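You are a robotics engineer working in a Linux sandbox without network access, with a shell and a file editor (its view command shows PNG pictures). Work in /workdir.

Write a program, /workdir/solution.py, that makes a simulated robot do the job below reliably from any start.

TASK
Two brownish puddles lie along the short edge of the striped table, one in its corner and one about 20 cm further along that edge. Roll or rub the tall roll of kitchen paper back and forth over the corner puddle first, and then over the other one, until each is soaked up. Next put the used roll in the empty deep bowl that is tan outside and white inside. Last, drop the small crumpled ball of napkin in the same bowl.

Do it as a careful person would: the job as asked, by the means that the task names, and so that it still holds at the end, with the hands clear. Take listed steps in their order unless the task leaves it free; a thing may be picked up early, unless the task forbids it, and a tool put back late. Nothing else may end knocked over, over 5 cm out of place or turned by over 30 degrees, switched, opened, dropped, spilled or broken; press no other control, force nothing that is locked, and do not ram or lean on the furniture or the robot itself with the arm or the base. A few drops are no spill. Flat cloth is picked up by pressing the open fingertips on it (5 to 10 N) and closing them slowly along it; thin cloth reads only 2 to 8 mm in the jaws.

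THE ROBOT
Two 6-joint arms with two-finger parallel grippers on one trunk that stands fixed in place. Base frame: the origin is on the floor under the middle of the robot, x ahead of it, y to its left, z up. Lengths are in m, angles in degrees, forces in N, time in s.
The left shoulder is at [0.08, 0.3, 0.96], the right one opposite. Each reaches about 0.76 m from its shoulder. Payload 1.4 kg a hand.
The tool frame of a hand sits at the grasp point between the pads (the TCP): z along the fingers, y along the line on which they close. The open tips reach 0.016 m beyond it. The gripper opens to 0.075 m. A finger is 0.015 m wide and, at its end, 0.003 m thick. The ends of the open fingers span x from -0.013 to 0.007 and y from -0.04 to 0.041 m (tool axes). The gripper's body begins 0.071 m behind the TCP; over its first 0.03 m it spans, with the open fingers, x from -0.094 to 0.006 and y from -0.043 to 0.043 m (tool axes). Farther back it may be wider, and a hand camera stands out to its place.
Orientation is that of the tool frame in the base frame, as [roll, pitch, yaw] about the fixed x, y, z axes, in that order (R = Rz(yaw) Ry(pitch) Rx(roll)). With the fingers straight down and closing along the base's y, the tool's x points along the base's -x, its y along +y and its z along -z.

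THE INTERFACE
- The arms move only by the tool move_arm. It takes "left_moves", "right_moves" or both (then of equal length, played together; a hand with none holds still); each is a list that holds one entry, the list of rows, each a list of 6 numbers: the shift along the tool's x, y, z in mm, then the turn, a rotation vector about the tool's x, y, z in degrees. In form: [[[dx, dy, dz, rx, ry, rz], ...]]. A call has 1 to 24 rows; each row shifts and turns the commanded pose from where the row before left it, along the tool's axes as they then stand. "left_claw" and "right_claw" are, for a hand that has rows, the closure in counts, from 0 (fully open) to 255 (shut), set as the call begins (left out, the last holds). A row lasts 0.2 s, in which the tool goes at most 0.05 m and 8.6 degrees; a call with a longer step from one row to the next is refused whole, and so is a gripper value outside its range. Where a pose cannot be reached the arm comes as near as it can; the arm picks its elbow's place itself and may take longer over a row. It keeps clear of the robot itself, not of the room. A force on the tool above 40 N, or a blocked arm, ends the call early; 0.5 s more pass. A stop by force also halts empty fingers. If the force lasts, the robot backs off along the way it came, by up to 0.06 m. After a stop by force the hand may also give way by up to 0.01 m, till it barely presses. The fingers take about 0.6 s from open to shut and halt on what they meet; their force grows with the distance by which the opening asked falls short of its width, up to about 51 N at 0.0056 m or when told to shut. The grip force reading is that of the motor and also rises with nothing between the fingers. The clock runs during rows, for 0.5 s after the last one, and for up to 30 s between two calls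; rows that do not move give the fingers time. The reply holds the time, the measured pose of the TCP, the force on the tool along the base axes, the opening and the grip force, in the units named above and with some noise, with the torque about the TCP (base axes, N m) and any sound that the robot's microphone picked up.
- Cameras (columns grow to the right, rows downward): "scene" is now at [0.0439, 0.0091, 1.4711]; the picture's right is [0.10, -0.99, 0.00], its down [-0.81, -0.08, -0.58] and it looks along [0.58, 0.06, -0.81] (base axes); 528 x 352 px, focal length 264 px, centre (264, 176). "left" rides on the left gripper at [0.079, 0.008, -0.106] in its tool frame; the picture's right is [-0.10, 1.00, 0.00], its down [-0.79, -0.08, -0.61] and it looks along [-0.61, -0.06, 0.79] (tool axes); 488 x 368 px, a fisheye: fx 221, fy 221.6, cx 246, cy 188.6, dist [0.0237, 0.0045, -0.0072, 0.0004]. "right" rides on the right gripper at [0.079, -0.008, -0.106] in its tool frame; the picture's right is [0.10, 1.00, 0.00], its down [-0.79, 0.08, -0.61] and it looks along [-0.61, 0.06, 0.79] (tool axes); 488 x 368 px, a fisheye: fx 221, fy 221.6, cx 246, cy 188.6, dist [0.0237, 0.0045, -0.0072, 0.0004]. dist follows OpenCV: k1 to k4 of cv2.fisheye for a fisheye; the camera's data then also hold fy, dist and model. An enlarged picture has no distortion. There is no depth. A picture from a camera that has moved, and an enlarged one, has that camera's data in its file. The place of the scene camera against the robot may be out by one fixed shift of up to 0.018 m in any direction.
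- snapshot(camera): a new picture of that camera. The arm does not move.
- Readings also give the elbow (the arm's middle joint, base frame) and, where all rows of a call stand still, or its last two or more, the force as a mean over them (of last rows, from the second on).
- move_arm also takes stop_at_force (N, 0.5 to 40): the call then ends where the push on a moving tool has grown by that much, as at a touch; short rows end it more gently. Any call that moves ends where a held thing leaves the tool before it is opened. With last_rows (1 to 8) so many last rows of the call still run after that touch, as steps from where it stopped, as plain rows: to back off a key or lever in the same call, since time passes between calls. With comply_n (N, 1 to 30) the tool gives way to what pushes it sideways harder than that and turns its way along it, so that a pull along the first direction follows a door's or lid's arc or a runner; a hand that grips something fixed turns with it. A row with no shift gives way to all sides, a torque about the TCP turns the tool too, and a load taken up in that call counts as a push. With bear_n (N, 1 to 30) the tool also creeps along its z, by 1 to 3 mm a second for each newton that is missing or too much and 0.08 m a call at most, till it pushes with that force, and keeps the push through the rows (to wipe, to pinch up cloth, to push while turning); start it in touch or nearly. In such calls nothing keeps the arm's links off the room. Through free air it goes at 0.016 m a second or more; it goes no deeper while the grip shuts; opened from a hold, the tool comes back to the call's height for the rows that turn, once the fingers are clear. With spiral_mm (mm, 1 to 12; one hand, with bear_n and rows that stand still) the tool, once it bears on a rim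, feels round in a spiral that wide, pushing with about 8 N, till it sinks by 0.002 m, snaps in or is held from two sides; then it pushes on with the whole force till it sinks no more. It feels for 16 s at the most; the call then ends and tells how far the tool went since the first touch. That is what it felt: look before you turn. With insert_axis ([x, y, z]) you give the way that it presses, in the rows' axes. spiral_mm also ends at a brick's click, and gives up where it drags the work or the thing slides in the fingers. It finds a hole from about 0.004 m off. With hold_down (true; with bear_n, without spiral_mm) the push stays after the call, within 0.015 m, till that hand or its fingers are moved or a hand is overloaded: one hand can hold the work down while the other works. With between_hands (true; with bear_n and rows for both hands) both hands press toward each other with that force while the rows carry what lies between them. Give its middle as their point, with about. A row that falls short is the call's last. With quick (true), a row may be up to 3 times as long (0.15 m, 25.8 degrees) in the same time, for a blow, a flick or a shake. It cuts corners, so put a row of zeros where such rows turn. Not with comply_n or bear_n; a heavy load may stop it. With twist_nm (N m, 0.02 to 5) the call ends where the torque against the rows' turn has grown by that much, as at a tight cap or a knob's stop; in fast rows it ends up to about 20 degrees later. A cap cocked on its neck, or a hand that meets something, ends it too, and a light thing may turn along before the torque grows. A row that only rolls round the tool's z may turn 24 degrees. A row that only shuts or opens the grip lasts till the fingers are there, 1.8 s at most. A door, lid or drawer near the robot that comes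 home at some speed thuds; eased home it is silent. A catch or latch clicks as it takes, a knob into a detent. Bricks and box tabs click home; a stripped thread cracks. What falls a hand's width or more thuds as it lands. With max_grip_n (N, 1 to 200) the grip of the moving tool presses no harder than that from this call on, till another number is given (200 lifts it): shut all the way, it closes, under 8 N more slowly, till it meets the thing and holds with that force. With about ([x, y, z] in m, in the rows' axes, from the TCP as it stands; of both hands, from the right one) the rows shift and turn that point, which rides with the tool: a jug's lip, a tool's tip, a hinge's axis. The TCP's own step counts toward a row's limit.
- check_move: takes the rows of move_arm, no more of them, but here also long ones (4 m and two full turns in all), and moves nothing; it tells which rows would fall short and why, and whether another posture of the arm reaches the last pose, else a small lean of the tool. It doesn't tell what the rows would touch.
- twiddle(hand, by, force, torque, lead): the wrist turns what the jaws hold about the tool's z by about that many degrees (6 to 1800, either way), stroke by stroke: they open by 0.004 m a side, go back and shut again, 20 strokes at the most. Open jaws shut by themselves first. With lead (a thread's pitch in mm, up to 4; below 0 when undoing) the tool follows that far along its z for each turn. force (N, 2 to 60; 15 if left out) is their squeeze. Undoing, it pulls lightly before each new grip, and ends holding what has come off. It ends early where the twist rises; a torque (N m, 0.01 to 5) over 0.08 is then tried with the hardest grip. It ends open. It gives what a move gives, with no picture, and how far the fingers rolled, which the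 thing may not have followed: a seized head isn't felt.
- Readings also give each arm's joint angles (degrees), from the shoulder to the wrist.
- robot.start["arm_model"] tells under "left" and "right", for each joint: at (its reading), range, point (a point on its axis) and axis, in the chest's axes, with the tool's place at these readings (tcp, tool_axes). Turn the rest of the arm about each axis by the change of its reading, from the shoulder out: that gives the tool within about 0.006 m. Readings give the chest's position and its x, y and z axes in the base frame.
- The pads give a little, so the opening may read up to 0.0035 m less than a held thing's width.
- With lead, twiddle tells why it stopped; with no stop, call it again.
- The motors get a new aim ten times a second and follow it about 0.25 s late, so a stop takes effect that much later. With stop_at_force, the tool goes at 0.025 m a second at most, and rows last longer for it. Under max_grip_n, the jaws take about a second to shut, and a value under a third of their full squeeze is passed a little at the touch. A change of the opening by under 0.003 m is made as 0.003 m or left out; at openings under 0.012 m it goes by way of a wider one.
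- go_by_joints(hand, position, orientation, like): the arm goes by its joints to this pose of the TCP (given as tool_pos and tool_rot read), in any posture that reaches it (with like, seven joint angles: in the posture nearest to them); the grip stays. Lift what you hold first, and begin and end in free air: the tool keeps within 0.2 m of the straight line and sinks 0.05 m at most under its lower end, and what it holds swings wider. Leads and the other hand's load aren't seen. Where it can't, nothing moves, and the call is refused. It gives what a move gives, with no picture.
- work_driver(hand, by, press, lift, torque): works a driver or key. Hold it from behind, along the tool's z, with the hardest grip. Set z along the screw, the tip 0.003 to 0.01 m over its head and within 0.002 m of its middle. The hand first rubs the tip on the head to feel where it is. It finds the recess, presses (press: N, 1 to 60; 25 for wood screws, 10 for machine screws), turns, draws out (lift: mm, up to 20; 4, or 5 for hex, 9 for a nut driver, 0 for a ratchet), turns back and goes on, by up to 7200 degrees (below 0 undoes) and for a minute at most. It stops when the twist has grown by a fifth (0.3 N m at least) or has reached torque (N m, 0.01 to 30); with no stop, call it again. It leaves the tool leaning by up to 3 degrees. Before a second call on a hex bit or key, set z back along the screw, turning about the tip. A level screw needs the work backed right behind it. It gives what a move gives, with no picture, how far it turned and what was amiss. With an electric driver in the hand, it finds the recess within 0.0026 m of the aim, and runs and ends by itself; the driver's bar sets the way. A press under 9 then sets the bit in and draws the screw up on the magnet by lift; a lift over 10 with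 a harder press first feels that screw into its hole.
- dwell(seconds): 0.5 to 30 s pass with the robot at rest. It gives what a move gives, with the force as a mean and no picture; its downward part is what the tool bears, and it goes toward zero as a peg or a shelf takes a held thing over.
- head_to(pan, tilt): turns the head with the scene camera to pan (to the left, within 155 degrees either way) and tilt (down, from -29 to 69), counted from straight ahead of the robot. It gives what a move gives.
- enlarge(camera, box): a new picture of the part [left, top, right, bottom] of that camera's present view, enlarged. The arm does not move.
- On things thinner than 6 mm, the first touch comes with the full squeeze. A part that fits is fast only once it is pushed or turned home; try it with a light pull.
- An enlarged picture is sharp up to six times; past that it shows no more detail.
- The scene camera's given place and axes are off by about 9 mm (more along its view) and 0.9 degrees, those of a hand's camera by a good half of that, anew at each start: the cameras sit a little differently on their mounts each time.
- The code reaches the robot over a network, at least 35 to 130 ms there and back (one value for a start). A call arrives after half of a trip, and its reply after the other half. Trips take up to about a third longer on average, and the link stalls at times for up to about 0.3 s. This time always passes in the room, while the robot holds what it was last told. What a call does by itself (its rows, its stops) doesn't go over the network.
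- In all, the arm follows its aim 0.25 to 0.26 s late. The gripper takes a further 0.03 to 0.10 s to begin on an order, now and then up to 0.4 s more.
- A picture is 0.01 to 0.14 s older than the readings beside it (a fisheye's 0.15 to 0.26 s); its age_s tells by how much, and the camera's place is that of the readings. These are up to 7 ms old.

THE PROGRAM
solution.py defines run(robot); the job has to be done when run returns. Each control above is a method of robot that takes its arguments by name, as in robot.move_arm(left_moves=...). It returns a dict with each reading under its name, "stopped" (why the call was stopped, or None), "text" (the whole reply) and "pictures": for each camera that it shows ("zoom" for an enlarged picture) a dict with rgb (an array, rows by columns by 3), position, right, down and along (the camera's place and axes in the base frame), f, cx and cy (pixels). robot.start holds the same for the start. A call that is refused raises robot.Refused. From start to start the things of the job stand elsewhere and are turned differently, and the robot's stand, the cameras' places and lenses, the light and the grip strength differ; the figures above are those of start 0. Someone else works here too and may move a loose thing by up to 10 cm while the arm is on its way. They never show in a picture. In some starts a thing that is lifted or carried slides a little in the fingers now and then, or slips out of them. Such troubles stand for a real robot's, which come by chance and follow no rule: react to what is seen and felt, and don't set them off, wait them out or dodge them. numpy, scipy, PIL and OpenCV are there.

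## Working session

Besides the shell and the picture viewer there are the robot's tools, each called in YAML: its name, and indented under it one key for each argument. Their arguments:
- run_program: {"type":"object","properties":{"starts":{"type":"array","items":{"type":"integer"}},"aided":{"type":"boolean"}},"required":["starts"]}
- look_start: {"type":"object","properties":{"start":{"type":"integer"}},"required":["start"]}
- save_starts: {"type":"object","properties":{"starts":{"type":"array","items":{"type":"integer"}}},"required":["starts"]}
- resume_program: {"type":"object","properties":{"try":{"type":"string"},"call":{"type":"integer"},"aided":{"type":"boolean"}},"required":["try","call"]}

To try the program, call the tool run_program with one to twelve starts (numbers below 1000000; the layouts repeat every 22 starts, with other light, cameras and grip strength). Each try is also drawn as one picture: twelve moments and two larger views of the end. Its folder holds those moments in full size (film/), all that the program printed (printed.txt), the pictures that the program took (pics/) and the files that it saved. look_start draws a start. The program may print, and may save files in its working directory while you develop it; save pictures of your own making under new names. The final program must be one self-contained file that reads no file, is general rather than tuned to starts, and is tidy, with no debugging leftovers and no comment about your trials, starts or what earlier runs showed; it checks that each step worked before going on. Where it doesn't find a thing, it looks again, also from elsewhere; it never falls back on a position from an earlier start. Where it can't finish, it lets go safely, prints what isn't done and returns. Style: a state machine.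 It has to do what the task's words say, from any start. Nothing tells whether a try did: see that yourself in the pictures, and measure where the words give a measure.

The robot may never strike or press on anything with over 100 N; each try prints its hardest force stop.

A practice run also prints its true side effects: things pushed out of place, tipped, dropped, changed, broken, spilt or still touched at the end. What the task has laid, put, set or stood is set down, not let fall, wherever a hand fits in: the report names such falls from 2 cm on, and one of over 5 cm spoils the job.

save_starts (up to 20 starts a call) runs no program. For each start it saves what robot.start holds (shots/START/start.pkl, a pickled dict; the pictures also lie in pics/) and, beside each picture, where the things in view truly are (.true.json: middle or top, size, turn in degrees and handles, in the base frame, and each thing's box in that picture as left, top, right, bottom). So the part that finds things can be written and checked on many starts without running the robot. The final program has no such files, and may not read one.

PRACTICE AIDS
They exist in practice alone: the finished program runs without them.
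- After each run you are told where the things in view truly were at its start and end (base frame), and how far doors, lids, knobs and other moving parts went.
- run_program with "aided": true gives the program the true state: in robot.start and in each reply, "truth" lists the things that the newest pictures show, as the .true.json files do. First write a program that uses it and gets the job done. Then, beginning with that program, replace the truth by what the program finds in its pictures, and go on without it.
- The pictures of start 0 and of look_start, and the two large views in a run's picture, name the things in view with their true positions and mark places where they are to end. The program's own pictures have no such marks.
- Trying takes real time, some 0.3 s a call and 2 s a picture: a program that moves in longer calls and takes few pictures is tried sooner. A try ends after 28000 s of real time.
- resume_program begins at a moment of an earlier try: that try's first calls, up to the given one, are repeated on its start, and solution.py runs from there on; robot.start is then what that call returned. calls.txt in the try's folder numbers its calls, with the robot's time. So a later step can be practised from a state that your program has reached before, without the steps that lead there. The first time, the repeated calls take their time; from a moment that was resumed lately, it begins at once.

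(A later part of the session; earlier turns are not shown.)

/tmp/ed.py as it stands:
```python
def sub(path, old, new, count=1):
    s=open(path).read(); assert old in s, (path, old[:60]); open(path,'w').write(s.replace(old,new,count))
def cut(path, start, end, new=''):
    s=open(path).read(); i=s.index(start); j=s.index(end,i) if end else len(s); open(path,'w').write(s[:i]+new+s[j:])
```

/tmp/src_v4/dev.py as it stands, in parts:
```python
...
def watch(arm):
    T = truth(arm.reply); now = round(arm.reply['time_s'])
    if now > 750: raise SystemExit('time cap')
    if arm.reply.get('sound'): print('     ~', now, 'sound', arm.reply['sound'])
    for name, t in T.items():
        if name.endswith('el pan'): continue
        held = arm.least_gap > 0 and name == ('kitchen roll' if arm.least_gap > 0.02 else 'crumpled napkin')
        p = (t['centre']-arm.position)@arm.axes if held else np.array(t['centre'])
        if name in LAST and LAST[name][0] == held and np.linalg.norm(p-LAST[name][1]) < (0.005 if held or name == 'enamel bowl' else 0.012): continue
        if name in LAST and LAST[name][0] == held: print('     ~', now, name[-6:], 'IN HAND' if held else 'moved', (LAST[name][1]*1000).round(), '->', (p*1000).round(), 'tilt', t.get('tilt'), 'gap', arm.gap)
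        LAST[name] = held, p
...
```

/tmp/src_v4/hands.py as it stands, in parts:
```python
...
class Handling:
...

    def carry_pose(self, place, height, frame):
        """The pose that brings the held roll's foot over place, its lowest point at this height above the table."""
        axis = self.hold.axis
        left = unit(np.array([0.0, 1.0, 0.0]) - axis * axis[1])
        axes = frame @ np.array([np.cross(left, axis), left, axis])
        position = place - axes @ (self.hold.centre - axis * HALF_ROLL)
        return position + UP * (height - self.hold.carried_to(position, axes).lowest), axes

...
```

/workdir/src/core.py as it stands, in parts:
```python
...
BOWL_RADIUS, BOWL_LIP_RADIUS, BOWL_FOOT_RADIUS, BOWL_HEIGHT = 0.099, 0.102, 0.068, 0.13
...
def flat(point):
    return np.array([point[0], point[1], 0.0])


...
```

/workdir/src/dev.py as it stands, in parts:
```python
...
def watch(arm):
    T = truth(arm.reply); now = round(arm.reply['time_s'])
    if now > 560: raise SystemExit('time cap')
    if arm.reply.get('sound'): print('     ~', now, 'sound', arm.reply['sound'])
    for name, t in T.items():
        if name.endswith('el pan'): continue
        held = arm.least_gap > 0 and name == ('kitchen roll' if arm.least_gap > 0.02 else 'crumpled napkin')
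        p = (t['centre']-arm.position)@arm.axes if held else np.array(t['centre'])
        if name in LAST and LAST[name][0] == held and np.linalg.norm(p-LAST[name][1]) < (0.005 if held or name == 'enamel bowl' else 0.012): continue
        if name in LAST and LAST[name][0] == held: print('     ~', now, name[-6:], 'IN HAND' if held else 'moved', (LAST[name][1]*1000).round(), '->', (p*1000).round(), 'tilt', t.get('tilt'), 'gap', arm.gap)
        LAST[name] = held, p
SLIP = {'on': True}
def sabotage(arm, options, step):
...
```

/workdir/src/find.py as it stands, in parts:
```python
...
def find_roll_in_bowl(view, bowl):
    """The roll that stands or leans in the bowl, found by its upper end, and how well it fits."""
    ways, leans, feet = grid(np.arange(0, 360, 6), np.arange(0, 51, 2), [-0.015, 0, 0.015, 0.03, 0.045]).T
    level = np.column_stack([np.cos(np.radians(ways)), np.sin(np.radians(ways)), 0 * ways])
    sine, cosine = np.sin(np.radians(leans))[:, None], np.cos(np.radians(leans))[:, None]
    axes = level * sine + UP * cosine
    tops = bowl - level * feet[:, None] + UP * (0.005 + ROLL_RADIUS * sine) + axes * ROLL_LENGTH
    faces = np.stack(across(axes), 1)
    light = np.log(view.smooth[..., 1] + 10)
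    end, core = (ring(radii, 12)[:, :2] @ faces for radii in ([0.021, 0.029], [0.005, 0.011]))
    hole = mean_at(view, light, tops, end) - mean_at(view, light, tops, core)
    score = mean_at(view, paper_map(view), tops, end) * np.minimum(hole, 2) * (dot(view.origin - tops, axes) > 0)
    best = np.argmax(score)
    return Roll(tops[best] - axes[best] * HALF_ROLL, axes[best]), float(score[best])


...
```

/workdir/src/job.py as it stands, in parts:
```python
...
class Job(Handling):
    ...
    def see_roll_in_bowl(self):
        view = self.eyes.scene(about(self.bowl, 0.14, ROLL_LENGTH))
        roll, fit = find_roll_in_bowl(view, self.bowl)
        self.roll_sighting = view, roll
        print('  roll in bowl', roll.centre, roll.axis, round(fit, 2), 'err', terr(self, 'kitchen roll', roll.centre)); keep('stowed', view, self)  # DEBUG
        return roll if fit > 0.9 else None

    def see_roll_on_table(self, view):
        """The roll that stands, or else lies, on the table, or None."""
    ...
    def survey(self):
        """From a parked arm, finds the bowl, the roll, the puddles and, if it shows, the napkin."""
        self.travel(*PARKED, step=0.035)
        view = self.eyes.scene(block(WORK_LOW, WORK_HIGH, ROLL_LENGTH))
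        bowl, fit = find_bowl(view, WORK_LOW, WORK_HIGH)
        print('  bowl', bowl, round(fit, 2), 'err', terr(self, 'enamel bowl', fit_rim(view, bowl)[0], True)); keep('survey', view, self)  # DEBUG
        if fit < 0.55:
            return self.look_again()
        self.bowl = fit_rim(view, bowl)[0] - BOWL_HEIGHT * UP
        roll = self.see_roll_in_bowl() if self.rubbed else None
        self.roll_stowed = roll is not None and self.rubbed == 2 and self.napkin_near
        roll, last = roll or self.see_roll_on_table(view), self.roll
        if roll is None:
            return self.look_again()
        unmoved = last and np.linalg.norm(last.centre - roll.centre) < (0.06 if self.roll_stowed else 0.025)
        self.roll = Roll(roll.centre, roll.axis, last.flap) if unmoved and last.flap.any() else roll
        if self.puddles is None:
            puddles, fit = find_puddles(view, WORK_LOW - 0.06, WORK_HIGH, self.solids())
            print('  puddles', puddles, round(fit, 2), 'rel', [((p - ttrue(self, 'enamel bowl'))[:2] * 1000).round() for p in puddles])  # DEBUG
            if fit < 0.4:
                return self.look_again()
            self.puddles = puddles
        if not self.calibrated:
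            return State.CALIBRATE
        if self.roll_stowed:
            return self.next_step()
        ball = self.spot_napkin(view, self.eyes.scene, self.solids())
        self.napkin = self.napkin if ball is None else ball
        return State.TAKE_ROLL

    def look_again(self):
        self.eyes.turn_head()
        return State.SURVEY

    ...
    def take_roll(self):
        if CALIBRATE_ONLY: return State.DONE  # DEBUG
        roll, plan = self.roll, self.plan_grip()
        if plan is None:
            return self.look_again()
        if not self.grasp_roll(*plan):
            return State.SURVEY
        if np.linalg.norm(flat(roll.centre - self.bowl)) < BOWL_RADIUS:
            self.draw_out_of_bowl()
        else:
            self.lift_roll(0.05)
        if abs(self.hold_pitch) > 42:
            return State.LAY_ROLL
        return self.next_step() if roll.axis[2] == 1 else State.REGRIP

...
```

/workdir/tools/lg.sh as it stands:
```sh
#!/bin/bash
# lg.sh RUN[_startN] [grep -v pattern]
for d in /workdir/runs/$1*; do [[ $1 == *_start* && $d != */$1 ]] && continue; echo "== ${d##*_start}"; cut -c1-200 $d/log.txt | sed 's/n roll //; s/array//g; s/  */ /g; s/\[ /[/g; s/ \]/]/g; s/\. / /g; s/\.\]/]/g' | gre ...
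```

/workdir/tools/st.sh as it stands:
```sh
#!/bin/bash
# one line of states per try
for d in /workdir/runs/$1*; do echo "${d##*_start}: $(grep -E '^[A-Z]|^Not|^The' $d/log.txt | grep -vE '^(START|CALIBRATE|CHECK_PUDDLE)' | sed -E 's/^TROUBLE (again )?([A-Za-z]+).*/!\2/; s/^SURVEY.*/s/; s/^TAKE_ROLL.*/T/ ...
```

run_program:
  starts: [132,133,135,136,138,139,141,142,143,144,149,153]
  aided: true

```text
start 132: the program ran to its end; ended at 535 s after 496 calls; force stops 0; side effects: none; picture: runs/030_start132/film.png
truly, at the start (base frame, m): kitchen roll middle [0.679, 0.254, 0.949], turned 12.0 degrees; enamel bowl middle [0.54, -0.13, 0.915], turned -90.0 degrees; crumpled napkin middle [0.723, 0.008, 0.87], turned -10.0 degrees; dough crate middle [0.625, -0.395, 0.896], turned -86.0 degrees; dough crate lid middle [0.625, -0.395, 0.945], turned -86.0 degrees; striped cloth middle [0.628, -0.39, 0.946], its own corners [[0.397, -0.237, 0.933], [0.433, -0.57, 0.925], [0.843, -0.539, 0.928], [0.814, -0.223, 0.908]], 92% lying open
truly, at the end (base frame, m): kitchen roll middle [0.537, -0.126, 0.953], turned 27.0 degrees; enamel bowl middle [0.54, -0.13, 0.915], turned -90.0 degrees; crumpled napkin middle [0.573, -0.089, 0.876], turned 5.0 degrees; dough crate middle [0.625, -0.395, 0.896], turned -86.0 degrees; dough crate lid middle [0.625, -0.395, 0.945], turned -86.0 degrees; striped cloth middle [0.628, -0.39, 0.946], its own corners [[0.397, -0.237, 0.933], [0.433, -0.57, 0.925], [0.843, -0.539, 0.928], [0.814, -0.223, 0.908]], 92% lying open
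truly, parts that move: red storage box latch turns from 0 (shut) to 80 (open) degrees: -0 at the start, -0 to -0 on the way, -0 at the end; red storage box lid turns from 0 (shut) to 110 (open) degrees: -0 at the start, -0 to -0 on the way, -0 at the end

start 133: the program ran to its end; ended at 489 s after 392 calls; force stops 0; side effects: none; picture: runs/030_start133/film.png
truly, at the start (base frame, m): kitchen roll middle [0.709, 0.099, 0.949], turned -30.0 degrees; enamel bowl middle [0.54, -0.13, 0.915], turned -90.0 degrees; crumpled napkin middle [0.691, -0.03, 0.87], turned -158.0 degrees; dough crate middle [0.625, -0.395, 0.896], turned -86.0 degrees; dough crate lid middle [0.625, -0.395, 0.945], turned -86.0 degrees; striped cloth middle [0.628, -0.39, 0.946], its own corners [[0.397, -0.237, 0.933], [0.433, -0.57, 0.925], [0.843, -0.539, 0.928], [0.814, -0.223, 0.908]], 92% lying open
truly, at the end (base frame, m): kitchen roll middle [0.688, 0.035, 0.881], turned 32.0 degrees; enamel bowl middle [0.54, -0.13, 0.915], turned -90.0 degrees; crumpled napkin middle [0.597, 0.065, 0.868], turned -104.0 degrees; dough crate middle [0.625, -0.395, 0.896], turned -86.0 degrees; dough crate lid middle [0.625, -0.395, 0.945], turned -86.0 degrees; striped cloth middle [0.628, -0.39, 0.946], its own corners [[0.397, -0.237, 0.933], [0.433, -0.57, 0.925], [0.843, -0.539, 0.928], [0.814, -0.223, 0.908]], 92% lying open
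truly, parts that move: red storage box latch turns from 0 (shut) to 80 (open) degrees: -0 at the start, -0 to -0 on the way, -0 at the end; red storage box lid turns from 0 (shut) to 110 (open) degrees: -0 at the start, -0 to -0 on the way, -0 at the end

start 135: the program ran to its end; ended at 231 s after 185 calls; force stops 0; side effects: none; picture: runs/030_start135/film.png
truly, at the start (base frame, m): kitchen roll middle [0.604, 0.133, 0.949], turned 99.0 degrees; enamel bowl middle [0.54, -0.18, 0.915], turned -90.0 degrees; crumpled napkin middle [0.641, -0.016, 0.87], turned 104.0 degrees; dough crate middle [0.625, -0.445, 0.896], turned -86.0 degrees; striped cloth middle [0.627, -0.439, 0.946], its own corners [[0.396, -0.291, 0.926], [0.431, -0.621, 0.929], [0.844, -0.589, 0.931], [0.815, -0.273, 0.907]], 92% lying open
truly, at the end (base frame, m): kitchen roll middle [0.528, -0.18, 0.953], turned 22.0 degrees; enamel bowl middle [0.54, -0.18, 0.915], turned -90.0 degrees; crumpled napkin middle [0.589, -0.177, 0.875], turned 5.0 degrees; dough crate middle [0.625, -0.445, 0.896], turned -86.0 degrees; striped cloth middle [0.627, -0.439, 0.946], its own corners [[0.396, -0.291, 0.926], [0.431, -0.621, 0.929], [0.844, -0.589, 0.931], [0.815, -0.273, 0.907]], 92% lying open
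truly, parts that move: red storage box latch turns from 0 (shut) to 80 (open) degrees: -0 at the start, -0 to -0 on the way, -0 at the end

start 136: the program ran to its end; ended at 173 s after 147 calls; force stops 0; side effects: none; picture: runs/030_start136/film.png
truly, at the start (base frame, m): kitchen roll middle [0.581, 0.142, 0.949], turned 99.0 degrees; enamel bowl middle [0.54, -0.13, 0.915], turned -90.0 degrees; crumpled napkin middle [0.626, 0.034, 0.87], turned 95.0 degrees; dough crate middle [0.625, -0.395, 0.896], turned -86.0 degrees; dough crate lid middle [0.625, -0.395, 0.945], turned -86.0 degrees; striped cloth middle [0.628, -0.39, 0.946], its own corners [[0.397, -0.237, 0.933], [0.433, -0.57, 0.925], [0.843, -0.539, 0.928], [0.814, -0.223, 0.908]], 92% lying open
truly, at the end (base frame, m): kitchen roll middle [0.534, -0.132, 0.953], turned 26.0 degrees; enamel bowl middle [0.54, -0.13, 0.915], turned -90.0 degrees; crumpled napkin middle [0.586, -0.141, 0.873], turned 142.0 degrees; dough crate middle [0.625, -0.395, 0.896], turned -86.0 degrees; dough crate lid middle [0.625, -0.395, 0.945], turned -86.0 degrees; striped cloth middle [0.628, -0.39, 0.946], its own corners [[0.397, -0.237, 0.933], [0.433, -0.57, 0.925], [0.843, -0.539, 0.928], [0.814, -0.223, 0.908]], 92% lying open
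truly, parts that move: red storage box latch turns from 0 (shut) to 80 (open) degrees: -0 at the start, -0 to -0 on the way, -0 at the end

start 138: the program ran to its end; ended at 219 s after 187 calls; force stops 0; side effects: none; picture: runs/030_start138/film.png
truly, at the start (base frame, m): kitchen roll middle [0.751, 0.14, 0.949], turned 3.0 degrees; enamel bowl middle [0.54, -0.18, 0.915], turned -90.0 degrees; crumpled napkin middle [0.629, 0.028, 0.87], turned -52.0 degrees; dough crate middle [0.625, -0.445, 0.896], turned -86.0 degrees; dough crate lid middle [0.625, -0.445, 0.945], turned -86.0 degrees; striped cloth middle [0.628, -0.44, 0.946], its own corners [[0.397, -0.287, 0.933], [0.433, -0.62, 0.925], [0.843, -0.589, 0.928], [0.814, -0.273, 0.907]], 92% lying open
truly, at the end (base frame, m): kitchen roll middle [0.528, -0.171, 0.953], turned 21.0 degrees; enamel bowl middle [0.54, -0.18, 0.915], turned -90.0 degrees; crumpled napkin middle [0.59, -0.16, 0.874], turned -58.0 degrees; dough crate middle [0.625, -0.445, 0.896], turned -86.0 degrees; dough crate lid middle [0.625, -0.445, 0.945], turned -86.0 degrees; striped cloth middle [0.628, -0.44, 0.946], its own corners [[0.397, -0.287, 0.933], [0.433, -0.619, 0.925], [0.843, -0.589, 0.928], [0.814, -0.273, 0.908]], 92% lying open
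truly, parts that move: red storage box latch turns from 0 (shut) to 80 (open) degrees: -0 at the start, -0 to -0 on the way, -0 at the end; red storage box lid turns from 0 (shut) to 110 (open) degrees: -0 at the start, -0 to -0 on the way, -0 at the end

start 139: the program ran to its end; ended at 341 s after 407 calls; force stops 0; side effects: none; picture: runs/030_start139/film.png
truly, at the start (base frame, m): kitchen roll middle [0.635, 0.199, 0.949], turned -46.0 degrees; enamel bowl middle [0.49, -0.18, 0.915], turned -90.0 degrees; crumpled napkin middle [0.623, -0.13, 0.87], turned -84.0 degrees; striped cloth middle [0.578, -0.44, 0.946], its own corners [[0.347, -0.287, 0.933], [0.383, -0.62, 0.925], [0.793, -0.589, 0.928], [0.764, -0.273, 0.908]], 92% lying open; dough crate middle [0.575, -0.445, 0.896], turned -86.0 degrees
truly, at the end (base frame, m): kitchen roll middle [0.616, -0.102, 0.881], turned 22.0 degrees; enamel bowl middle [0.49, -0.18, 0.915], turned -90.0 degrees; crumpled napkin middle [0.692, -0.095, 0.87], turned -118.0 degrees; striped cloth middle [0.578, -0.44, 0.946], its own corners [[0.347, -0.287, 0.933], [0.383, -0.62, 0.925], [0.793, -0.589, 0.928], [0.764, -0.273, 0.908]], 92% lying open; dough crate middle [0.575, -0.445, 0.896], turned -86.0 degrees
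truly, parts that move: red storage box latch turns from 0 (shut) to 80 (open) degrees: -0 at the start, -0 to -0 on the way, -0 at the end; red storage box lid turns from 0 (shut) to 110 (open) degrees: -0 at the start, -0 to -0 on the way, -0 at the end

start 141: the program crashed; ended at 561 s after 510 calls; force stops 0; side effects: napkin wad on the floor; picture: runs/030_start141/film.png
truly, at the start (base frame, m): kitchen roll middle [0.78, 0.105, 0.949], turned -36.0 degrees; enamel bowl middle [0.59, -0.18, 0.915], turned -90.0 degrees; crumpled napkin middle [0.698, -0.006, 0.87], turned -132.0 degrees; dough crate middle [0.675, -0.445, 0.896], turned -86.0 degrees; dough crate lid middle [0.675, -0.445, 0.945], turned -86.0 degrees; striped cloth middle [0.678, -0.44, 0.946], its own corners [[0.447, -0.287, 0.933], [0.483, -0.62, 0.925], [0.893, -0.589, 0.928], [0.864, -0.273, 0.908]], 92% lying open
truly, at the end (base frame, m): kitchen roll middle [0.589, -0.177, 0.953], turned 24.0 degrees; enamel bowl middle [0.59, -0.18, 0.915], turned -90.0 degrees; crumpled napkin middle [0.261, 0.127, 0.02], turned -10.0 degrees; dough crate middle [0.675, -0.445, 0.896], turned -86.0 degrees; dough crate lid middle [0.675, -0.445, 0.945], turned -86.0 degrees; striped cloth middle [0.678, -0.44, 0.946], its own corners [[0.447, -0.287, 0.933], [0.483, -0.62, 0.925], [0.893, -0.589, 0.928], [0.864, -0.273, 0.908]], 92% lying open
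truly, parts that move: red storage box latch turns from 0 (shut) to 80 (open) degrees: -0 at the start, -0 to -0 on the way, -0 at the end; red storage box lid turns from 0 (shut) to 110 (open) degrees: -0 at the start, -0 to -0 on the way, -0 at the end
time cap

start 142: the program ran to its end; ended at 485 s after 392 calls; force stops 0; side effects: none; picture: runs/030_start142/film.png
truly, at the start (base frame, m): kitchen roll middle [0.793, 0.126, 0.949], turned -104.0 degrees; enamel bowl middle [0.59, -0.13, 0.915], turned -90.0 degrees; crumpled napkin middle [0.758, -0.059, 0.87], turned 177.0 degrees; dough crate middle [0.675, -0.395, 0.896], turned -86.0 degrees; dough crate lid middle [0.675, -0.395, 0.945], turned -86.0 degrees; striped cloth middle [0.678, -0.39, 0.946], its own corners [[0.447, -0.237, 0.933], [0.483, -0.57, 0.925], [0.893, -0.539, 0.928], [0.864, -0.223, 0.908]], 92% lying open
truly, at the end (base frame, m): kitchen roll middle [0.72, -0.045, 0.881], turned 45.0 degrees; enamel bowl middle [0.59, -0.13, 0.915], turned -90.0 degrees; dough crate middle [0.675, -0.395, 0.896], turned -86.0 degrees; dough crate lid middle [0.675, -0.395, 0.945], turned -86.0 degrees; striped cloth middle [0.678, -0.39, 0.946], its own corners [[0.447, -0.237, 0.933], [0.483, -0.57, 0.925], [0.893, -0.539, 0.928], [0.864, -0.223, 0.908]], 92% lying open
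truly, parts that move: red storage box latch turns from 0 (shut) to 80 (open) degrees: -0 at the start, -0 to -0 on the way, -0 at the end; red storage box lid turns from 0 (shut) to 110 (open) degrees: -0 at the start, -0 to -0 on the way, -0 at the end

start 143: the program crashed; ended at 562 s after 447 calls; force stops 0; side effects: none; picture: runs/030_start143/film.png
truly, at the start (base frame, m): kitchen roll middle [0.795, 0.103, 0.949], turned 114.0 degrees; enamel bowl middle [0.59, -0.23, 0.915], turned -90.0 degrees; crumpled napkin middle [0.76, -0.161, 0.87], turned -115.0 degrees; dough crate middle [0.675, -0.495, 0.896], turned -86.0 degrees; dough crate lid middle [0.675, -0.495, 0.945], turned -86.0 degrees; striped cloth middle [0.678, -0.49, 0.946], its own corners [[0.447, -0.337, 0.933], [0.483, -0.67, 0.925], [0.893, -0.639, 0.928], [0.864, -0.323, 0.908]], 92% lying open
truly, at the end (base frame, m): kitchen roll middle [0.777, -0.1, 0.881], turned 50.0 degrees; enamel bowl middle [0.605, -0.244, 0.915], turned -105.0 degrees; crumpled napkin middle [0.753, -0.181, 0.87], turned -131.0 degrees; red storage box latch middle [1.023, 0.087, 0.996], turned to -0.0 degrees (shut 0.0, open 80.0); dough crate middle [0.675, -0.495, 0.896], turned -86.0 degrees; dough crate lid middle [0.675, -0.495, 0.945], turned -86.0 degrees; striped cloth middle [0.678, -0.49, 0.946], its own corners [[0.447, -0.337, 0.933], [0.483, -0.67, 0.925], [0.893, -0.639, 0.928], [0.864, -0.323, 0.908]], 92% lying open; wrapped bread middle [0.984, -0.367, 0.894], turned -138.0 degrees; plastic bowl middle [0.99, -0.373, 0.894], turned -90.0 degrees
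truly, parts that move: red storage box latch turns from 0 (shut) to 80 (open) degrees: -0 at the start, -0 to -0 on the way, -0 at the end; red storage box lid turns from 0 (shut) to 110 (open) degrees: -0 at the start, -0 to -0 on the way, -0 at the end
time cap

start 144: the program ran to its end; ended at 539 s after 493 calls; force stops 0; side effects: none; picture: runs/030_start144/film.png
truly, at the start (base frame, m): kitchen roll middle [0.727, 0.164, 0.949], turned -162.0 degrees; enamel bowl middle [0.59, -0.23, 0.915], turned -90.0 degrees; crumpled napkin middle [0.752, -0.033, 0.87], turned 48.0 degrees; dough crate middle [0.675, -0.495, 0.896], turned -86.0 degrees; dough crate lid middle [0.675, -0.495, 0.945], turned -86.0 degrees; striped cloth middle [0.678, -0.49, 0.946], its own corners [[0.447, -0.337, 0.933], [0.483, -0.67, 0.925], [0.893, -0.639, 0.928], [0.864, -0.323, 0.908]], 92% lying open
truly, at the end (base frame, m): kitchen roll middle [0.584, -0.228, 0.953], turned 19.0 degrees; enamel bowl middle [0.59, -0.23, 0.915], turned -90.0 degrees; dough crate middle [0.675, -0.495, 0.896], turned -86.0 degrees; dough crate lid middle [0.675, -0.495, 0.945], turned -86.0 degrees; striped cloth middle [0.678, -0.49, 0.946], its own corners [[0.447, -0.337, 0.933], [0.483, -0.67, 0.925], [0.893, -0.639, 0.928], [0.864, -0.323, 0.908]], 92% lying open
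truly, parts that move: red storage box latch turns from 0 (shut) to 80 (open) degrees: -0 at the start, -0 to -0 on the way, -0 at the end; red storage box lid turns from 0 (shut) to 110 (open) degrees: -0 at the start, -0 to -0 on the way, -0 at the end

start 149: the program ran to its end; ended at 429 s after 369 calls; force stops 0; side effects: none; picture: runs/030_start149/film.png
truly, at the start (base frame, m): kitchen roll middle [0.709, -0.011, 0.949], turned 28.0 degrees; enamel bowl middle [0.54, -0.23, 0.915], turned -90.0 degrees; crumpled napkin middle [0.692, -0.106, 0.87], turned -149.0 degrees; dough crate middle [0.625, -0.495, 0.896], turned -86.0 degrees; dough crate lid middle [0.625, -0.495, 0.945], turned -86.0 degrees; striped cloth middle [0.628, -0.49, 0.946], its own corners [[0.397, -0.337, 0.933], [0.433, -0.67, 0.925], [0.843, -0.639, 0.928], [0.814, -0.323, 0.908]], 92% lying open
truly, at the end (base frame, m): kitchen roll middle [0.537, -0.234, 0.953], turned 17.0 degrees; enamel bowl middle [0.541, -0.231, 0.915], turned -90.0 degrees; crumpled napkin middle [0.573, -0.195, 0.873], turned -116.0 degrees; dough crate middle [0.625, -0.495, 0.896], turned -86.0 degrees; dough crate lid middle [0.625, -0.495, 0.945], turned -86.0 degrees; striped cloth middle [0.628, -0.49, 0.946], its own corners [[0.397, -0.337, 0.933], [0.433, -0.67, 0.925], [0.843, -0.639, 0.928], [0.814, -0.323, 0.908]], 92% lying open
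truly, parts that move: red storage box latch turns from 0 (shut) to 80 (open) degrees: -0 at the start, -0 to -0 on the way, -0 at the end; red storage box lid turns from 0 (shut) to 110 (open) degrees: -0 at the start, -0 to -0 on the way, -0 at the end

start 153: the program ran to its end; ended at 395 s after 341 calls; force stops 0; side effects: none; picture: runs/030_start153/film.png
truly, at the start (base frame, m): kitchen roll middle [0.728, -0.027, 0.949], turned -171.0 degrees; enamel bowl middle [0.59, -0.18, 0.915], turned -90.0 degrees; crumpled napkin middle [0.637, -0.01, 0.87], turned 86.0 degrees; dough crate middle [0.675, -0.445, 0.896], turned -86.0 degrees; dough crate lid middle [0.675, -0.445, 0.945], turned -86.0 degrees; striped cloth middle [0.678, -0.44, 0.946], its own corners [[0.447, -0.287, 0.933], [0.483, -0.62, 0.925], [0.893, -0.589, 0.928], [0.864, -0.273, 0.908]], 92% lying open
truly, at the end (base frame, m): kitchen roll middle [0.583, -0.177, 0.953], turned 31.0 degrees; enamel bowl middle [0.59, -0.18, 0.915], turned -90.0 degrees; crumpled napkin middle [0.617, -0.133, 0.871], turned 93.0 degrees; dough crate middle [0.675, -0.445, 0.896], turned -86.0 degrees; dough crate lid middle [0.675, -0.445, 0.945], turned -86.0 degrees; striped cloth middle [0.678, -0.44, 0.946], its own corners [[0.447, -0.287, 0.933], [0.483, -0.62, 0.925], [0.893, -0.589, 0.928], [0.864, -0.273, 0.908]], 92% lying open
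truly, parts that move: red storage box latch turns from 0 (shut) to 80 (open) degrees: -0 at the start, -0 to -0 on the way, -0 at the end
```

```bash
cd /workdir; tools/st.sh 030 | sed 's/Not done: [a-z ]* bowl//g; s/SABOTAGE [^!]*/SAB /'; for s in 133 139 142 143; do tools/lg.sh 030_start$s 'standing|off |  bowl |puddles|napkin[?!]|roll in bowl' | grep -A34 SABOT | cut -c1-130; done
```

```text
132: s s T G s T rub rub K SAB !Lost s T LAY s T G s T G s T K K G s T K K STOW s N D 
133: s s T G s T rub rub rub K SAB !Lost s T s T s T s T s T s T s T s T s T s T s T s T s T s T s T s T s T s T s T s T s T s T s   
135: s s T rub rub rub K K STOW s N D 
136: s s T rub rub K STOW s N D 
138: s s T G s T rub rub K STOW s N D 
139: s s T G s T rub rub K SAB !Lost s s s s s s s s s s s s s s s s s s s s s s s s s s s s s s s s s   
141: s s T G s T rub rub K SAB !Lost s T LAY s s s T G s T G s T G s T K STOW s N N N N N N N N 
142: s s T G s T G s T rub rub K SAB !Lost s T s T s T s T s T s T s T s T s T s T s T s T s T s T s T s T s T s T s T s T s T s   
143: s s T G s T rub rub G s T G s T rub K SAB !Lost s T !Blocked s T !Blocked s T !Blocked s T !Blocked s T !Blocked s T !Blocked s T !Blocked s T !Blocked s T !Blocked s T !Blocked 
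144: s s T G s T G s T G s T rub rub K SAB !Lost s T LAY s T s T G s T K K K STOW s N D 
149: s s T G s T rub rub K SAB !Lost s T LAY s T G s T G s T K STOW s N D 
153: s s T G s T G s T rub rub K SAB !Lost s T G s T K K STOW s N D 
SABOTAGE [0.696 -0.006 1.035] [0.552 -0.832 0.066]
TROUBLE Lost() [0.696 -0.006 1.035] time_s: 194.2 left_tool_pos: [0.7071, -0.0048, 1.0207] left_tool_rot: [-76.5, 84.9, -132.9] le
 ~ 197 napkin moved [691 -30 870] -> [663 17 867] tilt 138 gap 0.0748
 ~ 199 moved [689 13 928] -> [688 35 881] tilt 90 gap 0.0748
 ~ 199 napkin moved [663 17 867] -> [601 64 870] tilt 94 gap 0.0748
SURVEY 199
 bowl [0.544 -0.128 0.85] 0.88 err [3 6]
TAKE_ROLL 202
 plan [-0.155 0.727 0.669] [0.932 -0.344 -0.113] pitch 28 spare 0.128
 near [0.52 -0.004 1.004] [1.242 0.042 0.22] 0.16
SURVEY 210
 bowl [0.544 -0.128 0.85] 0.88 err [3 6]
TAKE_ROLL 214
 plan [-0.155 0.727 0.669] [0.932 -0.344 -0.113] pitch 28 spare 0.128
 near [0.522 -0.01 1.004] [4.35 0.386 0.334] 0.11
SURVEY 222
 bowl [0.544 -0.128 0.85] 0.88 err [3 6]
TAKE_ROLL 226
 plan [-0.155 0.727 0.669] [0.932 -0.344 -0.113] pitch 28 spare 0.128
 near [0.524 -0.009 1.005] [-0.356 -1.537 1.525] 0.11
SURVEY 234
 bowl [0.544 -0.128 0.85] 0.88 err [3 6]
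TAKE_ROLL 238
 plan [-0.155 0.727 0.669] [0.932 -0.344 -0.113] pitch 28 spare 0.128
 near [0.522 -0.009 1.004] [3.091 0.376 0.178] 0.1
SURVEY 246
 bowl [0.544 -0.128 0.85] 0.88 err [3 6]
TAKE_ROLL 251
 plan [-0.155 0.727 0.669] [0.932 -0.344 -0.113] pitch 28 spare 0.128
 near [0.52 -0.007 1.007] [-8.745 -1.331 -1.628] 0.12
SURVEY 258
 bowl [0.544 -0.128 0.85] 0.88 err [3 6]
TAKE_ROLL 262
 plan [-0.155 0.727 0.669] [0.932 -0.344 -0.113] pitch 28 spare 0.128
 near [0.522 -0.009 1.007] [-0.862 -2.146 2.009] 0.1
SABOTAGE [0.624 -0.092 1.027] [0.131 -0.987 0.096]
TROUBLE Lost() [0.624 -0.092 1.027] time_s: 172.8 left_tool_pos: [0.6119, -0.0914, 1.0366] left_tool_rot: [-17.4, 82.8, -100.2] le
 ~ 175 napkin moved [623 -130 870] -> [692 -95 870] tilt 0 gap 0.0749
SURVEY 177
 bowl [0.488 -0.184 0.85] 0.92 err [-2 -2]
 see roll [0.96 -0.025 0.949] [-0.001 -0.015 1] 0.11 err [344 77]
 lying [0.577 0.246 0.883] [0 1 0] 0.76 err [-39 348]
 see roll [0.562 0.274 0.883] [0.071 0.995 -0.074] 0.08 err [-54 376]
SURVEY 181
 bowl [0.488 -0.176 0.85] 0.91 err [-1 -3]
 see roll [0.949 -0.026 0.949] [0.004 -0.008 1] 0.1 err [333 76]
 lying [0.581 0.222 0.883] [0 1 0] 0.72 err [-35 324]
 see roll [0.594 0.233 0.883] [0.008 0.988 0.153] 0.04 err [-22 335]
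SURVEY 186
 bowl [0.488 -0.184 0.85] 0.92 err [-3 -0]
 see roll [0.971 -0.022 0.949] [0.004 -0.003 1] 0.13 err [355 80]
 lying [0.589 0.246 0.883] [0 1 0] 0.7 err [-27 348]
 see roll [0.607 0.276 0.883] [0.015 0.963 0.268] 0.11 err [-9 378]
SURVEY 191
 bowl [0.488 -0.176 0.85] 0.91 err [-2 -2]
 see roll [0.958 -0.049 0.949] [0.003 -0 1] 0.13 err [342 53]
 lying [0.581 0.246 0.883] [0 1 0] 0.78 err [-35 348]
 see roll [0.566 0.273 0.883] [0.081 0.995 -0.06] 0.07 err [-50 375]
SURVEY 196
 bowl [0.488 -0.176 0.85] 0.91 err [-1 -3]
 see roll [0.943 -0.027 0.949] [-0.004 -0.007 1] 0.11 err [327 75]
 lying [0.581 0.222 0.884] [0 1 0] 0.74 err [-35 324]
 see roll [0.593 0.232 0.883] [0.007 0.985 0.172] 0.05 err [-23 334]
SURVEY 200
 bowl [0.488 -0.184 0.85] 0.93 err [-3 -0]
 see roll [0.968 -0.022 0.949] [0.009 -0.003 1] 0.16 err [352 80]
 lying [0.657 -0.042 0.883] [1 0 0] 0.7 err [41 60]
 see roll [0.675 -0.058 0.883] [0.999 0.018 0.042] 0.15 err [59 44]
SURVEY 206
 bowl [0.488 -0.176 0.85] 0.91 err [-2 -2]
SABOTAGE [0.713 -0.052 1.084] [0.725 -0.645 0.241]
TROUBLE Lost() [0.713 -0.052 1.084] time_s: 204.4 left_tool_pos: [0.7153, -0.0513, 1.0803] left_tool_rot: [-9.4, 76.5, -51.3] left
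 ~ 206 napkin moved [758 -59 870] -> [769 -12 870] tilt 0 gap 0.0748
SURVEY 208
 bowl [0.592 -0.128 0.85] 0.87 err [1 3]
TAKE_ROLL 212
 plan [-0.312 0.7 0.643] [0.979 -0.203 -0.035] pitch 28 spare 0.095
 near [0.522 0.022 1.008] [-5.378 -2.29 -0.582] 0.19
 near [0.528 0.024 1.008] [0.175 -4.806 4.524] 0.16
SURVEY 223
 bowl [0.592 -0.128 0.85] 0.87 err [1 2]
TAKE_ROLL 227
 plan [-0.312 0.7 0.643] [0.979 -0.203 -0.035] pitch 28 spare 0.095
 near [0.523 0.025 1.007] [-7.96 -2.628 -2.006] 0.23
 near [0.527 0.023 0.999] [-6.412 -7.627 1.979] 0.16
SURVEY 239
 bowl [0.592 -0.128 0.85] 0.87 err [1 2]
TAKE_ROLL 243
 plan [-0.481 0.535 0.695] [0.869 -0.426 0.254] pitch 28 spare 0.01
 near [0.498 -0.017 1.015] [-3.632 -6.215 1.584] -0.15
SURVEY 250
 bowl [0.592 -0.128 0.85] 0.87 err [1 3]
TAKE_ROLL 254
 plan [-0.481 0.535 0.695] [0.869 -0.426 0.254] pitch 28 spare 0.01
 near [0.5 -0.015 1.012] [-1.446 -2.507 0.813] -0.11
SURVEY 263
 bowl [0.592 -0.128 0.85] 0.87 err [1 2]
TAKE_ROLL 267
 plan [-0.481 0.535 0.695] [0.868 -0.426 0.254] pitch 28 spare 0.01
 near [0.499 -0.016 1.013] [-0.829 -2.977 1.566] -0.1
SURVEY 274
 bowl [0.592 -0.128 0.85] 0.87 err [1 2]
TAKE_ROLL 278
 plan [-0.481 0.535 0.695] [0.869 -0.426 0.254] pitch 28 spare 0.01
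 near [0.498 -0.012 1.01] [-1.097 -1.371 0.256] -0.05
SABOTAGE [0.693 -0.087 1.066] [0.631 -0.69 0.355]
TROUBLE Lost() [0.693 -0.087 1.066] time_s: 270.6 left_tool_pos: [0.7008, -0.0875, 1.0597] left_tool_rot: [3.3, 70.5, -43.9] left_
 ~ 273 napkin moved [760 -161 870] -> [753 -181 870] tilt 0 gap 0.0749
SURVEY 275
 bowl [0.592 -0.224 0.85] 0.96 err [2 2]
 see roll [0.552 -0.09 0.949] [0.006 0.004 1] 0.11 err [-225 9]
 lying [0.817 -0.1 0.883] [-0.588 0.809 0] 1.0 err [40 -1]
 see roll [0.775 -0.097 0.883] [-0.756 0.654 -0.02] 0.44 err [-2 2]
TAKE_ROLL 279
 plan [-0.756 0.654 0] [0.853 -0.338 -0.398] pitch 120 spare 0.002
 near [0.704 -0.034 0.882] [-0.491 -0.586 -0.903] 0.43
 near [0.704 -0.039 0.881] [-2.954 -4.942 9.48] 0.54
 ~ 301 l bowl moved [590 -230 915] -> [598 -242 915] tilt 0 gap 0.0749
TROUBLE Blocked('out of reach') [0.678 -0.061 0.934] time_s: 301.0 left_tool_pos: [0.682, -0.0593, 0.9293] left_tool_rot: [126.6, 
SURVEY 306
 bowl [0.6 -0.24 0.85] 0.96 err [1 2]
 see roll [0.552 -0.094 0.949] [-0.002 -0.008 1] 0.1 err [-225 5]
 lying [0.817 -0.1 0.883] [-0.588 0.809 0] 1.0 err [40 -1]
 see roll [0.775 -0.097 0.883] [-0.759 0.652 0.003] 0.42 err [-2 2]
TAKE_ROLL 310
 plan [-0.759 0.652 0] [0.853 -0.336 -0.4] pitch 120 spare 0.001
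 near [0.699 -0.033 0.883] [-6.856 -12.551 11.682] 0.47
 near [0.702 -0.035 0.882] [-1.777 -4.181 0.429] 0.49
TROUBLE Blocked('out of reach') [0.623 -0.034 0.916] time_s: 328.7 left_tool_pos: [0.6259, -0.0316, 0.9125] left_tool_rot: [134.6,
SURVEY 333
 bowl [0.6 -0.24 0.85] 0.96 err [1 2]
 see roll [0.55 -0.094 0.949] [0.006 -0.007 1] 0.12 err [-227 5]
 lying [0.817 -0.1 0.883] [-0.588 0.809 0] 1.0 err [40 -1]
 see roll [0.776 -0.097 0.883] [-0.762 0.648 0.001] 0.43 err [-1 2]
TAKE_ROLL 337
 plan [-0.762 0.648 0] [0.853 -0.334 -0.401] pitch 120 spare 0.0
 near [0.704 -0.034 0.882] [-0.24 -0.293 -0.823] 0.45
 near [0.706 -0.036 0.882] [-3.656 -5.604 7.735] 0.54
TROUBLE Blocked('out of reach') [0.685 -0.054 0.902] time_s: 356.6 left_tool_pos: [0.6891, -0.0529, 0.8977] left_tool_rot: [126.4,
SURVEY 361
```

```bash
cd /workdir; tools/lg.sh 030_start141 'standing|off |  bowl |puddles|roll in bowl|near' | grep -A48 SABOT | cut -c1-130; grep -h "roll in bowl" runs/02[5-9]*/log.txt runs/030*/log.txt | sed 's/[][]/ /g' | awk '{e=sqrt($12*$12+$13*$13); printf "%s %.0f %s\n", (e<45?"T":"F"), atan2(sqrt($7*$7+$8*$8),$9)*57.3, $10}' | sort | uniq -c | awk '$2=="T"&&($3>8||$4<1.3) || $2=="F"&&$4>0.75' | tr '\n' ';'
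```

```text
SABOTAGE [0.696 -0.003 1.095] [0.89 -0.429 -0.152]
TROUBLE Lost() [0.696 -0.003 1.095] time_s: 158.6 left_tool_pos: [0.6922, -0.0037, 1.1008] left_tool_rot: [-165.3, 82.2, 169.1] le
 ~ 161 napkin moved [698 -6 870] -> [260 123 23] tilt 11 gap 0.0746
SURVEY 162
 bowl [0.592 -0.176 0.85] 0.87 err [2 2]
 see roll [0.397 0.02 0.949] [0.002 0.006 1] 0.05 err [-225 -14]
 lying [0.651 0.038 0.883] [-0.951 0.309 0] 0.98 err [29 4]
 see roll [0.62 0.035 0.883] [-0.888 0.46 -0.008] 0.46 err [-2 1]
 napkin? [0.58 -0.022 0.87] 0.31 err [319 -149]
 napkin! [0.594 -0.022 0.87] 0.16 err [333 -149]
 napkin? [0.736 0.039 0.87] 0.3 err [475 -88]
 napkin! [0.743 0.036 0.87] 0.3 err [482 -91]
TAKE_ROLL 166
 plan [-0.888 0.46 0] [0.517 -0.022 -0.856] pitch 152 spare 0.049
 sunk False [-0.4 0.7 -1.9]
 true [0.622, 0.034, 0.881] tilt 90 in hand [-77.5 -7.1 37.5]
 hold [-80.1 -4.5 36.8] 0.0512
LAY_ROLL 197
 tight way 0.006 0.003
 ~ 200 IN HAND [-78 -3 39] -> [-72 -2 53] tilt 76 gap 0.0493
 ~ 207 IN HAND [-72 -2 53] -> [-72 -0 48] tilt 81 gap 0.0493
 ~ 211 IN HAND [-72 -0 48] -> [-75 0 42] tilt 86 gap 0.0493
 ~ 214 IN HAND [-75 0 42] -> [-78 1 37] tilt 90 gap 0.0493
SURVEY 220
 bowl [0.592 -0.176 0.85] 0.88 err [2 2]
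 lying [0.638 0.088 0.883] [0 1 0] 1.0 err [39 21]
 see roll [0.645 0.078 0.883] [-0.023 0.987 -0.156] 0.22 err [46 11]
SURVEY 224
 bowl [0.592 -0.176 0.85] 0.89 err [-0 2]
 see roll [0.547 -0.06 0.949] [0.002 -0 1] 0.07 err [-52 -127]
 lying [0.639 0.082 0.883] [0 1 0] 1.0 err [40 15]
 see roll [0.646 0.072 0.883] [-0.056 0.991 -0.122] 0.23 err [47 5]
SURVEY 228
 bowl [0.6 -0.176 0.85] 0.88 err [4 2]
 lying [0.641 0.071 0.883] [0 1 0] 0.99 err [42 4]
 see roll [0.599 0.068 0.883] [-0.153 0.988 -0.017] 0.36 err [0 1]
 napkin? [0.692 0.053 0.87] 0.3 err [431 -74]
TAKE_ROLL 233
 plan [-0.153 0.988 0] [0.172 -0.448 -0.877] pitch 28 spare 0.031
 sunk False [0.4 0.7 0.2]
 true [0.599, 0.067, 0.881] tilt 90 in hand [81.2 4.9 26]
 hold [84.4 4.9 28.8] 0.0496
REGRIP 262
 see hold -1.6 0.28
 check hold 1 pitch 21 depth 19 False err [7 -2 -2]
 turn 20 0
 ~ 273 IN HAND [80 -0 25] -> [85 2 30] tilt 3 gap 0.0496
SURVEY 284
 bowl [0.6 -0.184 0.85] 0.88 err [4 1]
      6 F 46 0.92;     10 F 46 0.93;      1 F 46 0.94;      2 F 48 0.94;     12 F 48 0.95;      7 F 48 0.96;      2 F 48 0.97;      1 F 50 0.91;      3 F 50 0.92;      1 F 50 0.93;      1 T 10 1.28;      2 T 10 1.63;      1 T 10 1.73;      1 T 12 1.64;      1 T 24 1.76;      1 T 28 1.7;      1 T 28 1.78;      1 T 30 1.94;      1 T 32 1.68;      1 T 36 1.69;      1 T 38 1.69;      1 T 8 1.21;
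```

```bash
cd /workdir; python3 - <<'E'
import sys; sys.path.insert(0,'/tmp')
from ed import *
J='/workdir/src/job.py'
sub('/workdir/src/find.py','np.arange(0, 51, 2)','np.arange(0, 43, 2)')
sub(J,'return roll if fit > 0.9 else None','return roll if fit > 1.0 else None')
cut(J,'''        roll = self.see_roll_in_bowl() if self.rubbed''','''        unmoved =''','''        last = self.roll
        roll = self.see_roll_in_bowl() if last and self.in_bowl(last) else None
        roll = roll or self.see_roll_on_table(view) or self.see_roll_in_bowl()
        if roll is None:
            return self.look_again()
        self.roll_stowed = self.in_bowl(roll) and self.rubbed == 2 and self.napkin_near
''')
sub(J,"if np.linalg.norm(flat(roll.centre - self.bowl)) < BOWL_RADIUS:","if self.in_bowl(roll):")
sub('/workdir/src/hands.py','''    def carry_pose(self''','''    def in_bowl(self, roll):
        return np.linalg.norm(flat(roll.centre - self.bowl)) < BOWL_RADIUS

    def carry_pose(self''')
sub('/workdir/src/dev.py',"SLIP = {'on': True}","SLIP = {'on': False}")
sub('/workdir/src/dev.py','now > 560','now > 750')
E
for f in runs/02[5-9]*/log.txt runs/030*/log.txt; do awk -v f=$f '/^[A-Z]/{if(p!=""){print p, "=>", $1; p=""} s=$1} /  pinch/{m=$2} /true napkin/{if(s=="TAKE_NAPKIN") p=substr(f,6,13) " " m " " $0}' $f; done | sed 's/true napkin.*tilt//; s/in hand//; s/  */ /g; s/_NAPKIN//; s/_start/ /; s,/[a-z]* , ,' | paste - - - | column -t -s$'\t'
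```

```text
bash: column: command not found
```

```bash
cd /workdir; for f in runs/02[5-9]*/log.txt runs/030*/log.txt; do awk -v f=$f '/^[A-Z]/{if(p!=""){print p, "=>", $1; p=""} s=$1} /  pinch/{m=$2} /true napkin/{if(s=="TAKE_NAPKIN") p=substr(f,6,13) " " m " " $0}' $f; done | sed 's/true napkin.*tilt//; s/in hand//; s/  */ /g; s/_NAPKIN//; s/_start/ /; s,/[a-z]* , ,; s/=> DROP//; s/\[ /[/; s/ \]/]/' | paste - - - 
```

```text
025 25 0.019 0 [10.7 1.3 9.6] 	025 27 0.018 0 [9.6 2.5 15.2] 	025 32 0.019 138 [6. 5.2 -4.3] 
025 33 0.019 0 [-2. -2.9 3.6] 	025 35 0.019 0 [15.2 2.1 19.9] => TAKE	025 35 0.019 0 [12.2 2.1 17.1] => TAKE
025 35 0.018 0 [-1.9 1.1 1.9] 	025 36 0.014 138 [21.9 -2.3 14.7] => TAKE	025 36 0.018 140 [0.6 -1.4 2.2] 
025 37 0.019 0 [-0.8 6. -0.3] 	025 38 0.017 0 [-3.4 0.9 3.3] 	025 40 0.013 142 [3.4 2.5 -2.2] 
025 41 0.015 0 [-1. 5.1 -0.5] 	026 29 0.017 138 [4. 1.9 0.2] 	026 43 0.018 0 [-2. 2.1 -1.1] 
026 46 0.013 0 [-0.9 0.3 3.2] 	026 48 0.019 0 [-3.5 -1.9 7.2] => TAKE	026 48 0.019 0 [-0.8 -1.2 2.2] 
026 51 0.018 0 [-3.1 -0.8 -0.5] 	026 52 0.016 0 [-0.5 -1.2 -0.7] 	026 54 0.014 85 [-2.4 -1.3 6.] 
026 55 0.019 0 [-1.8 0.4 4.6] 	026 56 0.019 0 [-1.5 2.8 -1.] 	026 61 0.018 85 [2.1 3.8 4.] 
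026 64 0.008 0 [-5.8 -1.3 2.8] 	028 65 0.018 85 [5.4 2.3 -5.3] 	028 66 0.017 0 [3.7 4.4 -0.3] 
028 68 0.018 0 [-3.1 2.1 4.8] 	028 69 0.019 0 [2.7 2. -2.5] 	028 70 0.019 0 [-3.3 -2.3 -0.8] 
028 73 0.016 0 [0.4 -2.9 1.3] 	028 76 0.019 134 [-0.5 0.4 3.8] 	028 77 0.01 0 [0.2 1.2 0.4] 
028 78 0.019 0 [-0.3 2.2 -0.6] 	028 83 0.013 138 [15.8 3.1 -1.9] 	028 87 0.013 50 [5.5 2.4 -7.4] 
029 110 0.017 85 [4.4 7.9 -0.8] 	029 112 0.016 0 [-0.5 1.8 2.5] 	029 113 0.014 0 [1.7 3.2 -3.4] 
029 114 0.012 0 [-0.2 -1.2 0.] 	029 116 0.019 0 [0.5 4.4 -2.6] 	029 118 0.017 0 [-1.7 -2.8 -1.7] 
029 119 0.014 46 [1.7 2.2 -4.9] 	029 120 0.01 105 [19.3 6.6 12.9] 	029 122 0.011 0 [1.6 4.6 -2.4] 
030 132 0.018 0 [1.8 2.2 -4.1] 	030 135 0.017 0 [3.1 1.6 -1.4] 	030 136 0.019 0 [-0.9 -3.3 3.5] 
030 138 0.019 0 [-1.4 2.9 -0.3] 	030 144 0.019 85 [3.5 2.6 -4.3] 	030 149 0.019 80 [8.7 -3.3 -4.7] 
030 153 0.012 107 [5.8 0.1 -0.8] 		
```

```bash
cd /workdir; for s in 029_start120 028_start83 025_start35; do tools/lg.sh $s 'standing|off |puddles|roll in bowl|near' | grep -E "^==|cal |pinch|true napkin|napkin!|TAKE_NAP" | sed -n '1,3p;/TAKE_NAP/,$p' | cut -c1-130; done
```

```text
== 120
 study bowl [0.595 -0.127 0.98] err [5 3] cal -0.2 1.2
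 shift [-16.81 3.164 16.368] [-0.132 0.177 0.678] [-0.8 -0.7 0.1 0.8 0.7 -0.6] cal -0.2 1.2
TAKE_NAPKIN 389
 napkin! [0.659 0.055 0.87] 0.76 err [4 7]
 pinch 0.01 [0.654 0.056 0.872] [0.688 -0.281 -0.669]
 napkin! [0.659 0.04 0.87] 0.8 err [4 -8]
 true napkin [0.655, 0.048, 0.869] tilt 105 in hand [19.3 6.6 12.9]
 true napkin [0.642, -0.085, 1.059] tilt 91 in hand [17.6 4.6 9.7]
== 83
 study bowl [0.542 -0.235 0.98] err [2 -5] cal 7.1 -4.3
 shift [-11.369 -9.879 2.642] [0 0.485 -0.325] [-0.2 -1 -0.6 0.4 0.9 0.1] cal 7.1 -4.3
TAKE_NAPKIN 237
 napkin! [0.644 0.015 0.87] 0.9 err [3 -3]
 pinch 0.013 [0.639 0.017 0.872] [0.616 -0.32 -0.719]
 napkin! [0.651 0.01 0.87] 0.9 err [10 -8]
 true napkin [0.641, 0.018, 0.867] tilt 138 in hand [15.8 3.1 -1.9]
 true napkin [0.573, -0.183, 1.064] tilt 148 in hand [16.5 -2.6 -7.4]
== 35
 shift [27.789 -10.923 20.908] cal -1.3 -1.5
 napkin! [0.63 0.031 0.87] 0.86 err [-0 -5]
TAKE_NAPKIN 264
 napkin! [0.631 0.031 0.87] 0.85 err [1 -5]
 pinch 0.019 [0.626 0.033 0.872] [0.673 -0.315 -0.669]
 napkin! [0.628 0.036 0.87] 0.83 err [-2 -0]
 true napkin [0.63, 0.036, 0.87] tilt 0 in hand [15.2 2.1 19.9]
TAKE_NAPKIN 286
 napkin! [0.631 0.03 0.87] 0.86 err [2 -4]
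 pinch 0.019 [0.626 0.032 0.872] [0.672 -0.317 -0.669]
 napkin! [0.627 0.033 0.87] 0.81 err [-2 -1]
 true napkin [0.629, 0.034, 0.87] tilt 0 in hand [12.2 2.1 17.1]
TAKE_NAPKIN 310
 napkin! [0.613 0.026 0.87] 0.89 err [1 -1]
 pinch 0.018 [0.608 0.028 0.872] [0.623 -0.307 -0.719]
 napkin! [0.612 0.027 0.87] 0.83 err [0 -0]
 true napkin [0.612, 0.027, 0.87] tilt 0 in hand [-1.9 1.1 1.9]
 true napkin [0.451, -0.095, 1.011] tilt 6 in hand [-2.2 -1.2 1.1]
```

```bash
cd /workdir; awk '{print}' runs/029_start120/calls.txt | grep -E " (39[0-9]|40[0-9]|41[0-2])\.[0-9]" | cut -c1-230 | head -40
```

```text
338 390.8 s move_arm
339 390.9 s enlarge
340 390.9 s enlarge
341 391.1 s enlarge
342 391.5 s enlarge
343 396.3 s move_arm
344 397.1 s move_arm
345 397.2 s snapshot
346 397.6 s enlarge
347 399.6 s move_arm
348 400.4 s move_arm
349 401.2 s move_arm
350 402.4 s move_arm
351 403.2 s move_arm
352 404.0 s move_arm
353 405.8 s move_arm
354 407.9 s move_arm
355 411.1 s move_arm
356 411.8 s move_arm
357 412.6 s move_arm
358 412.7 s enlarge
```

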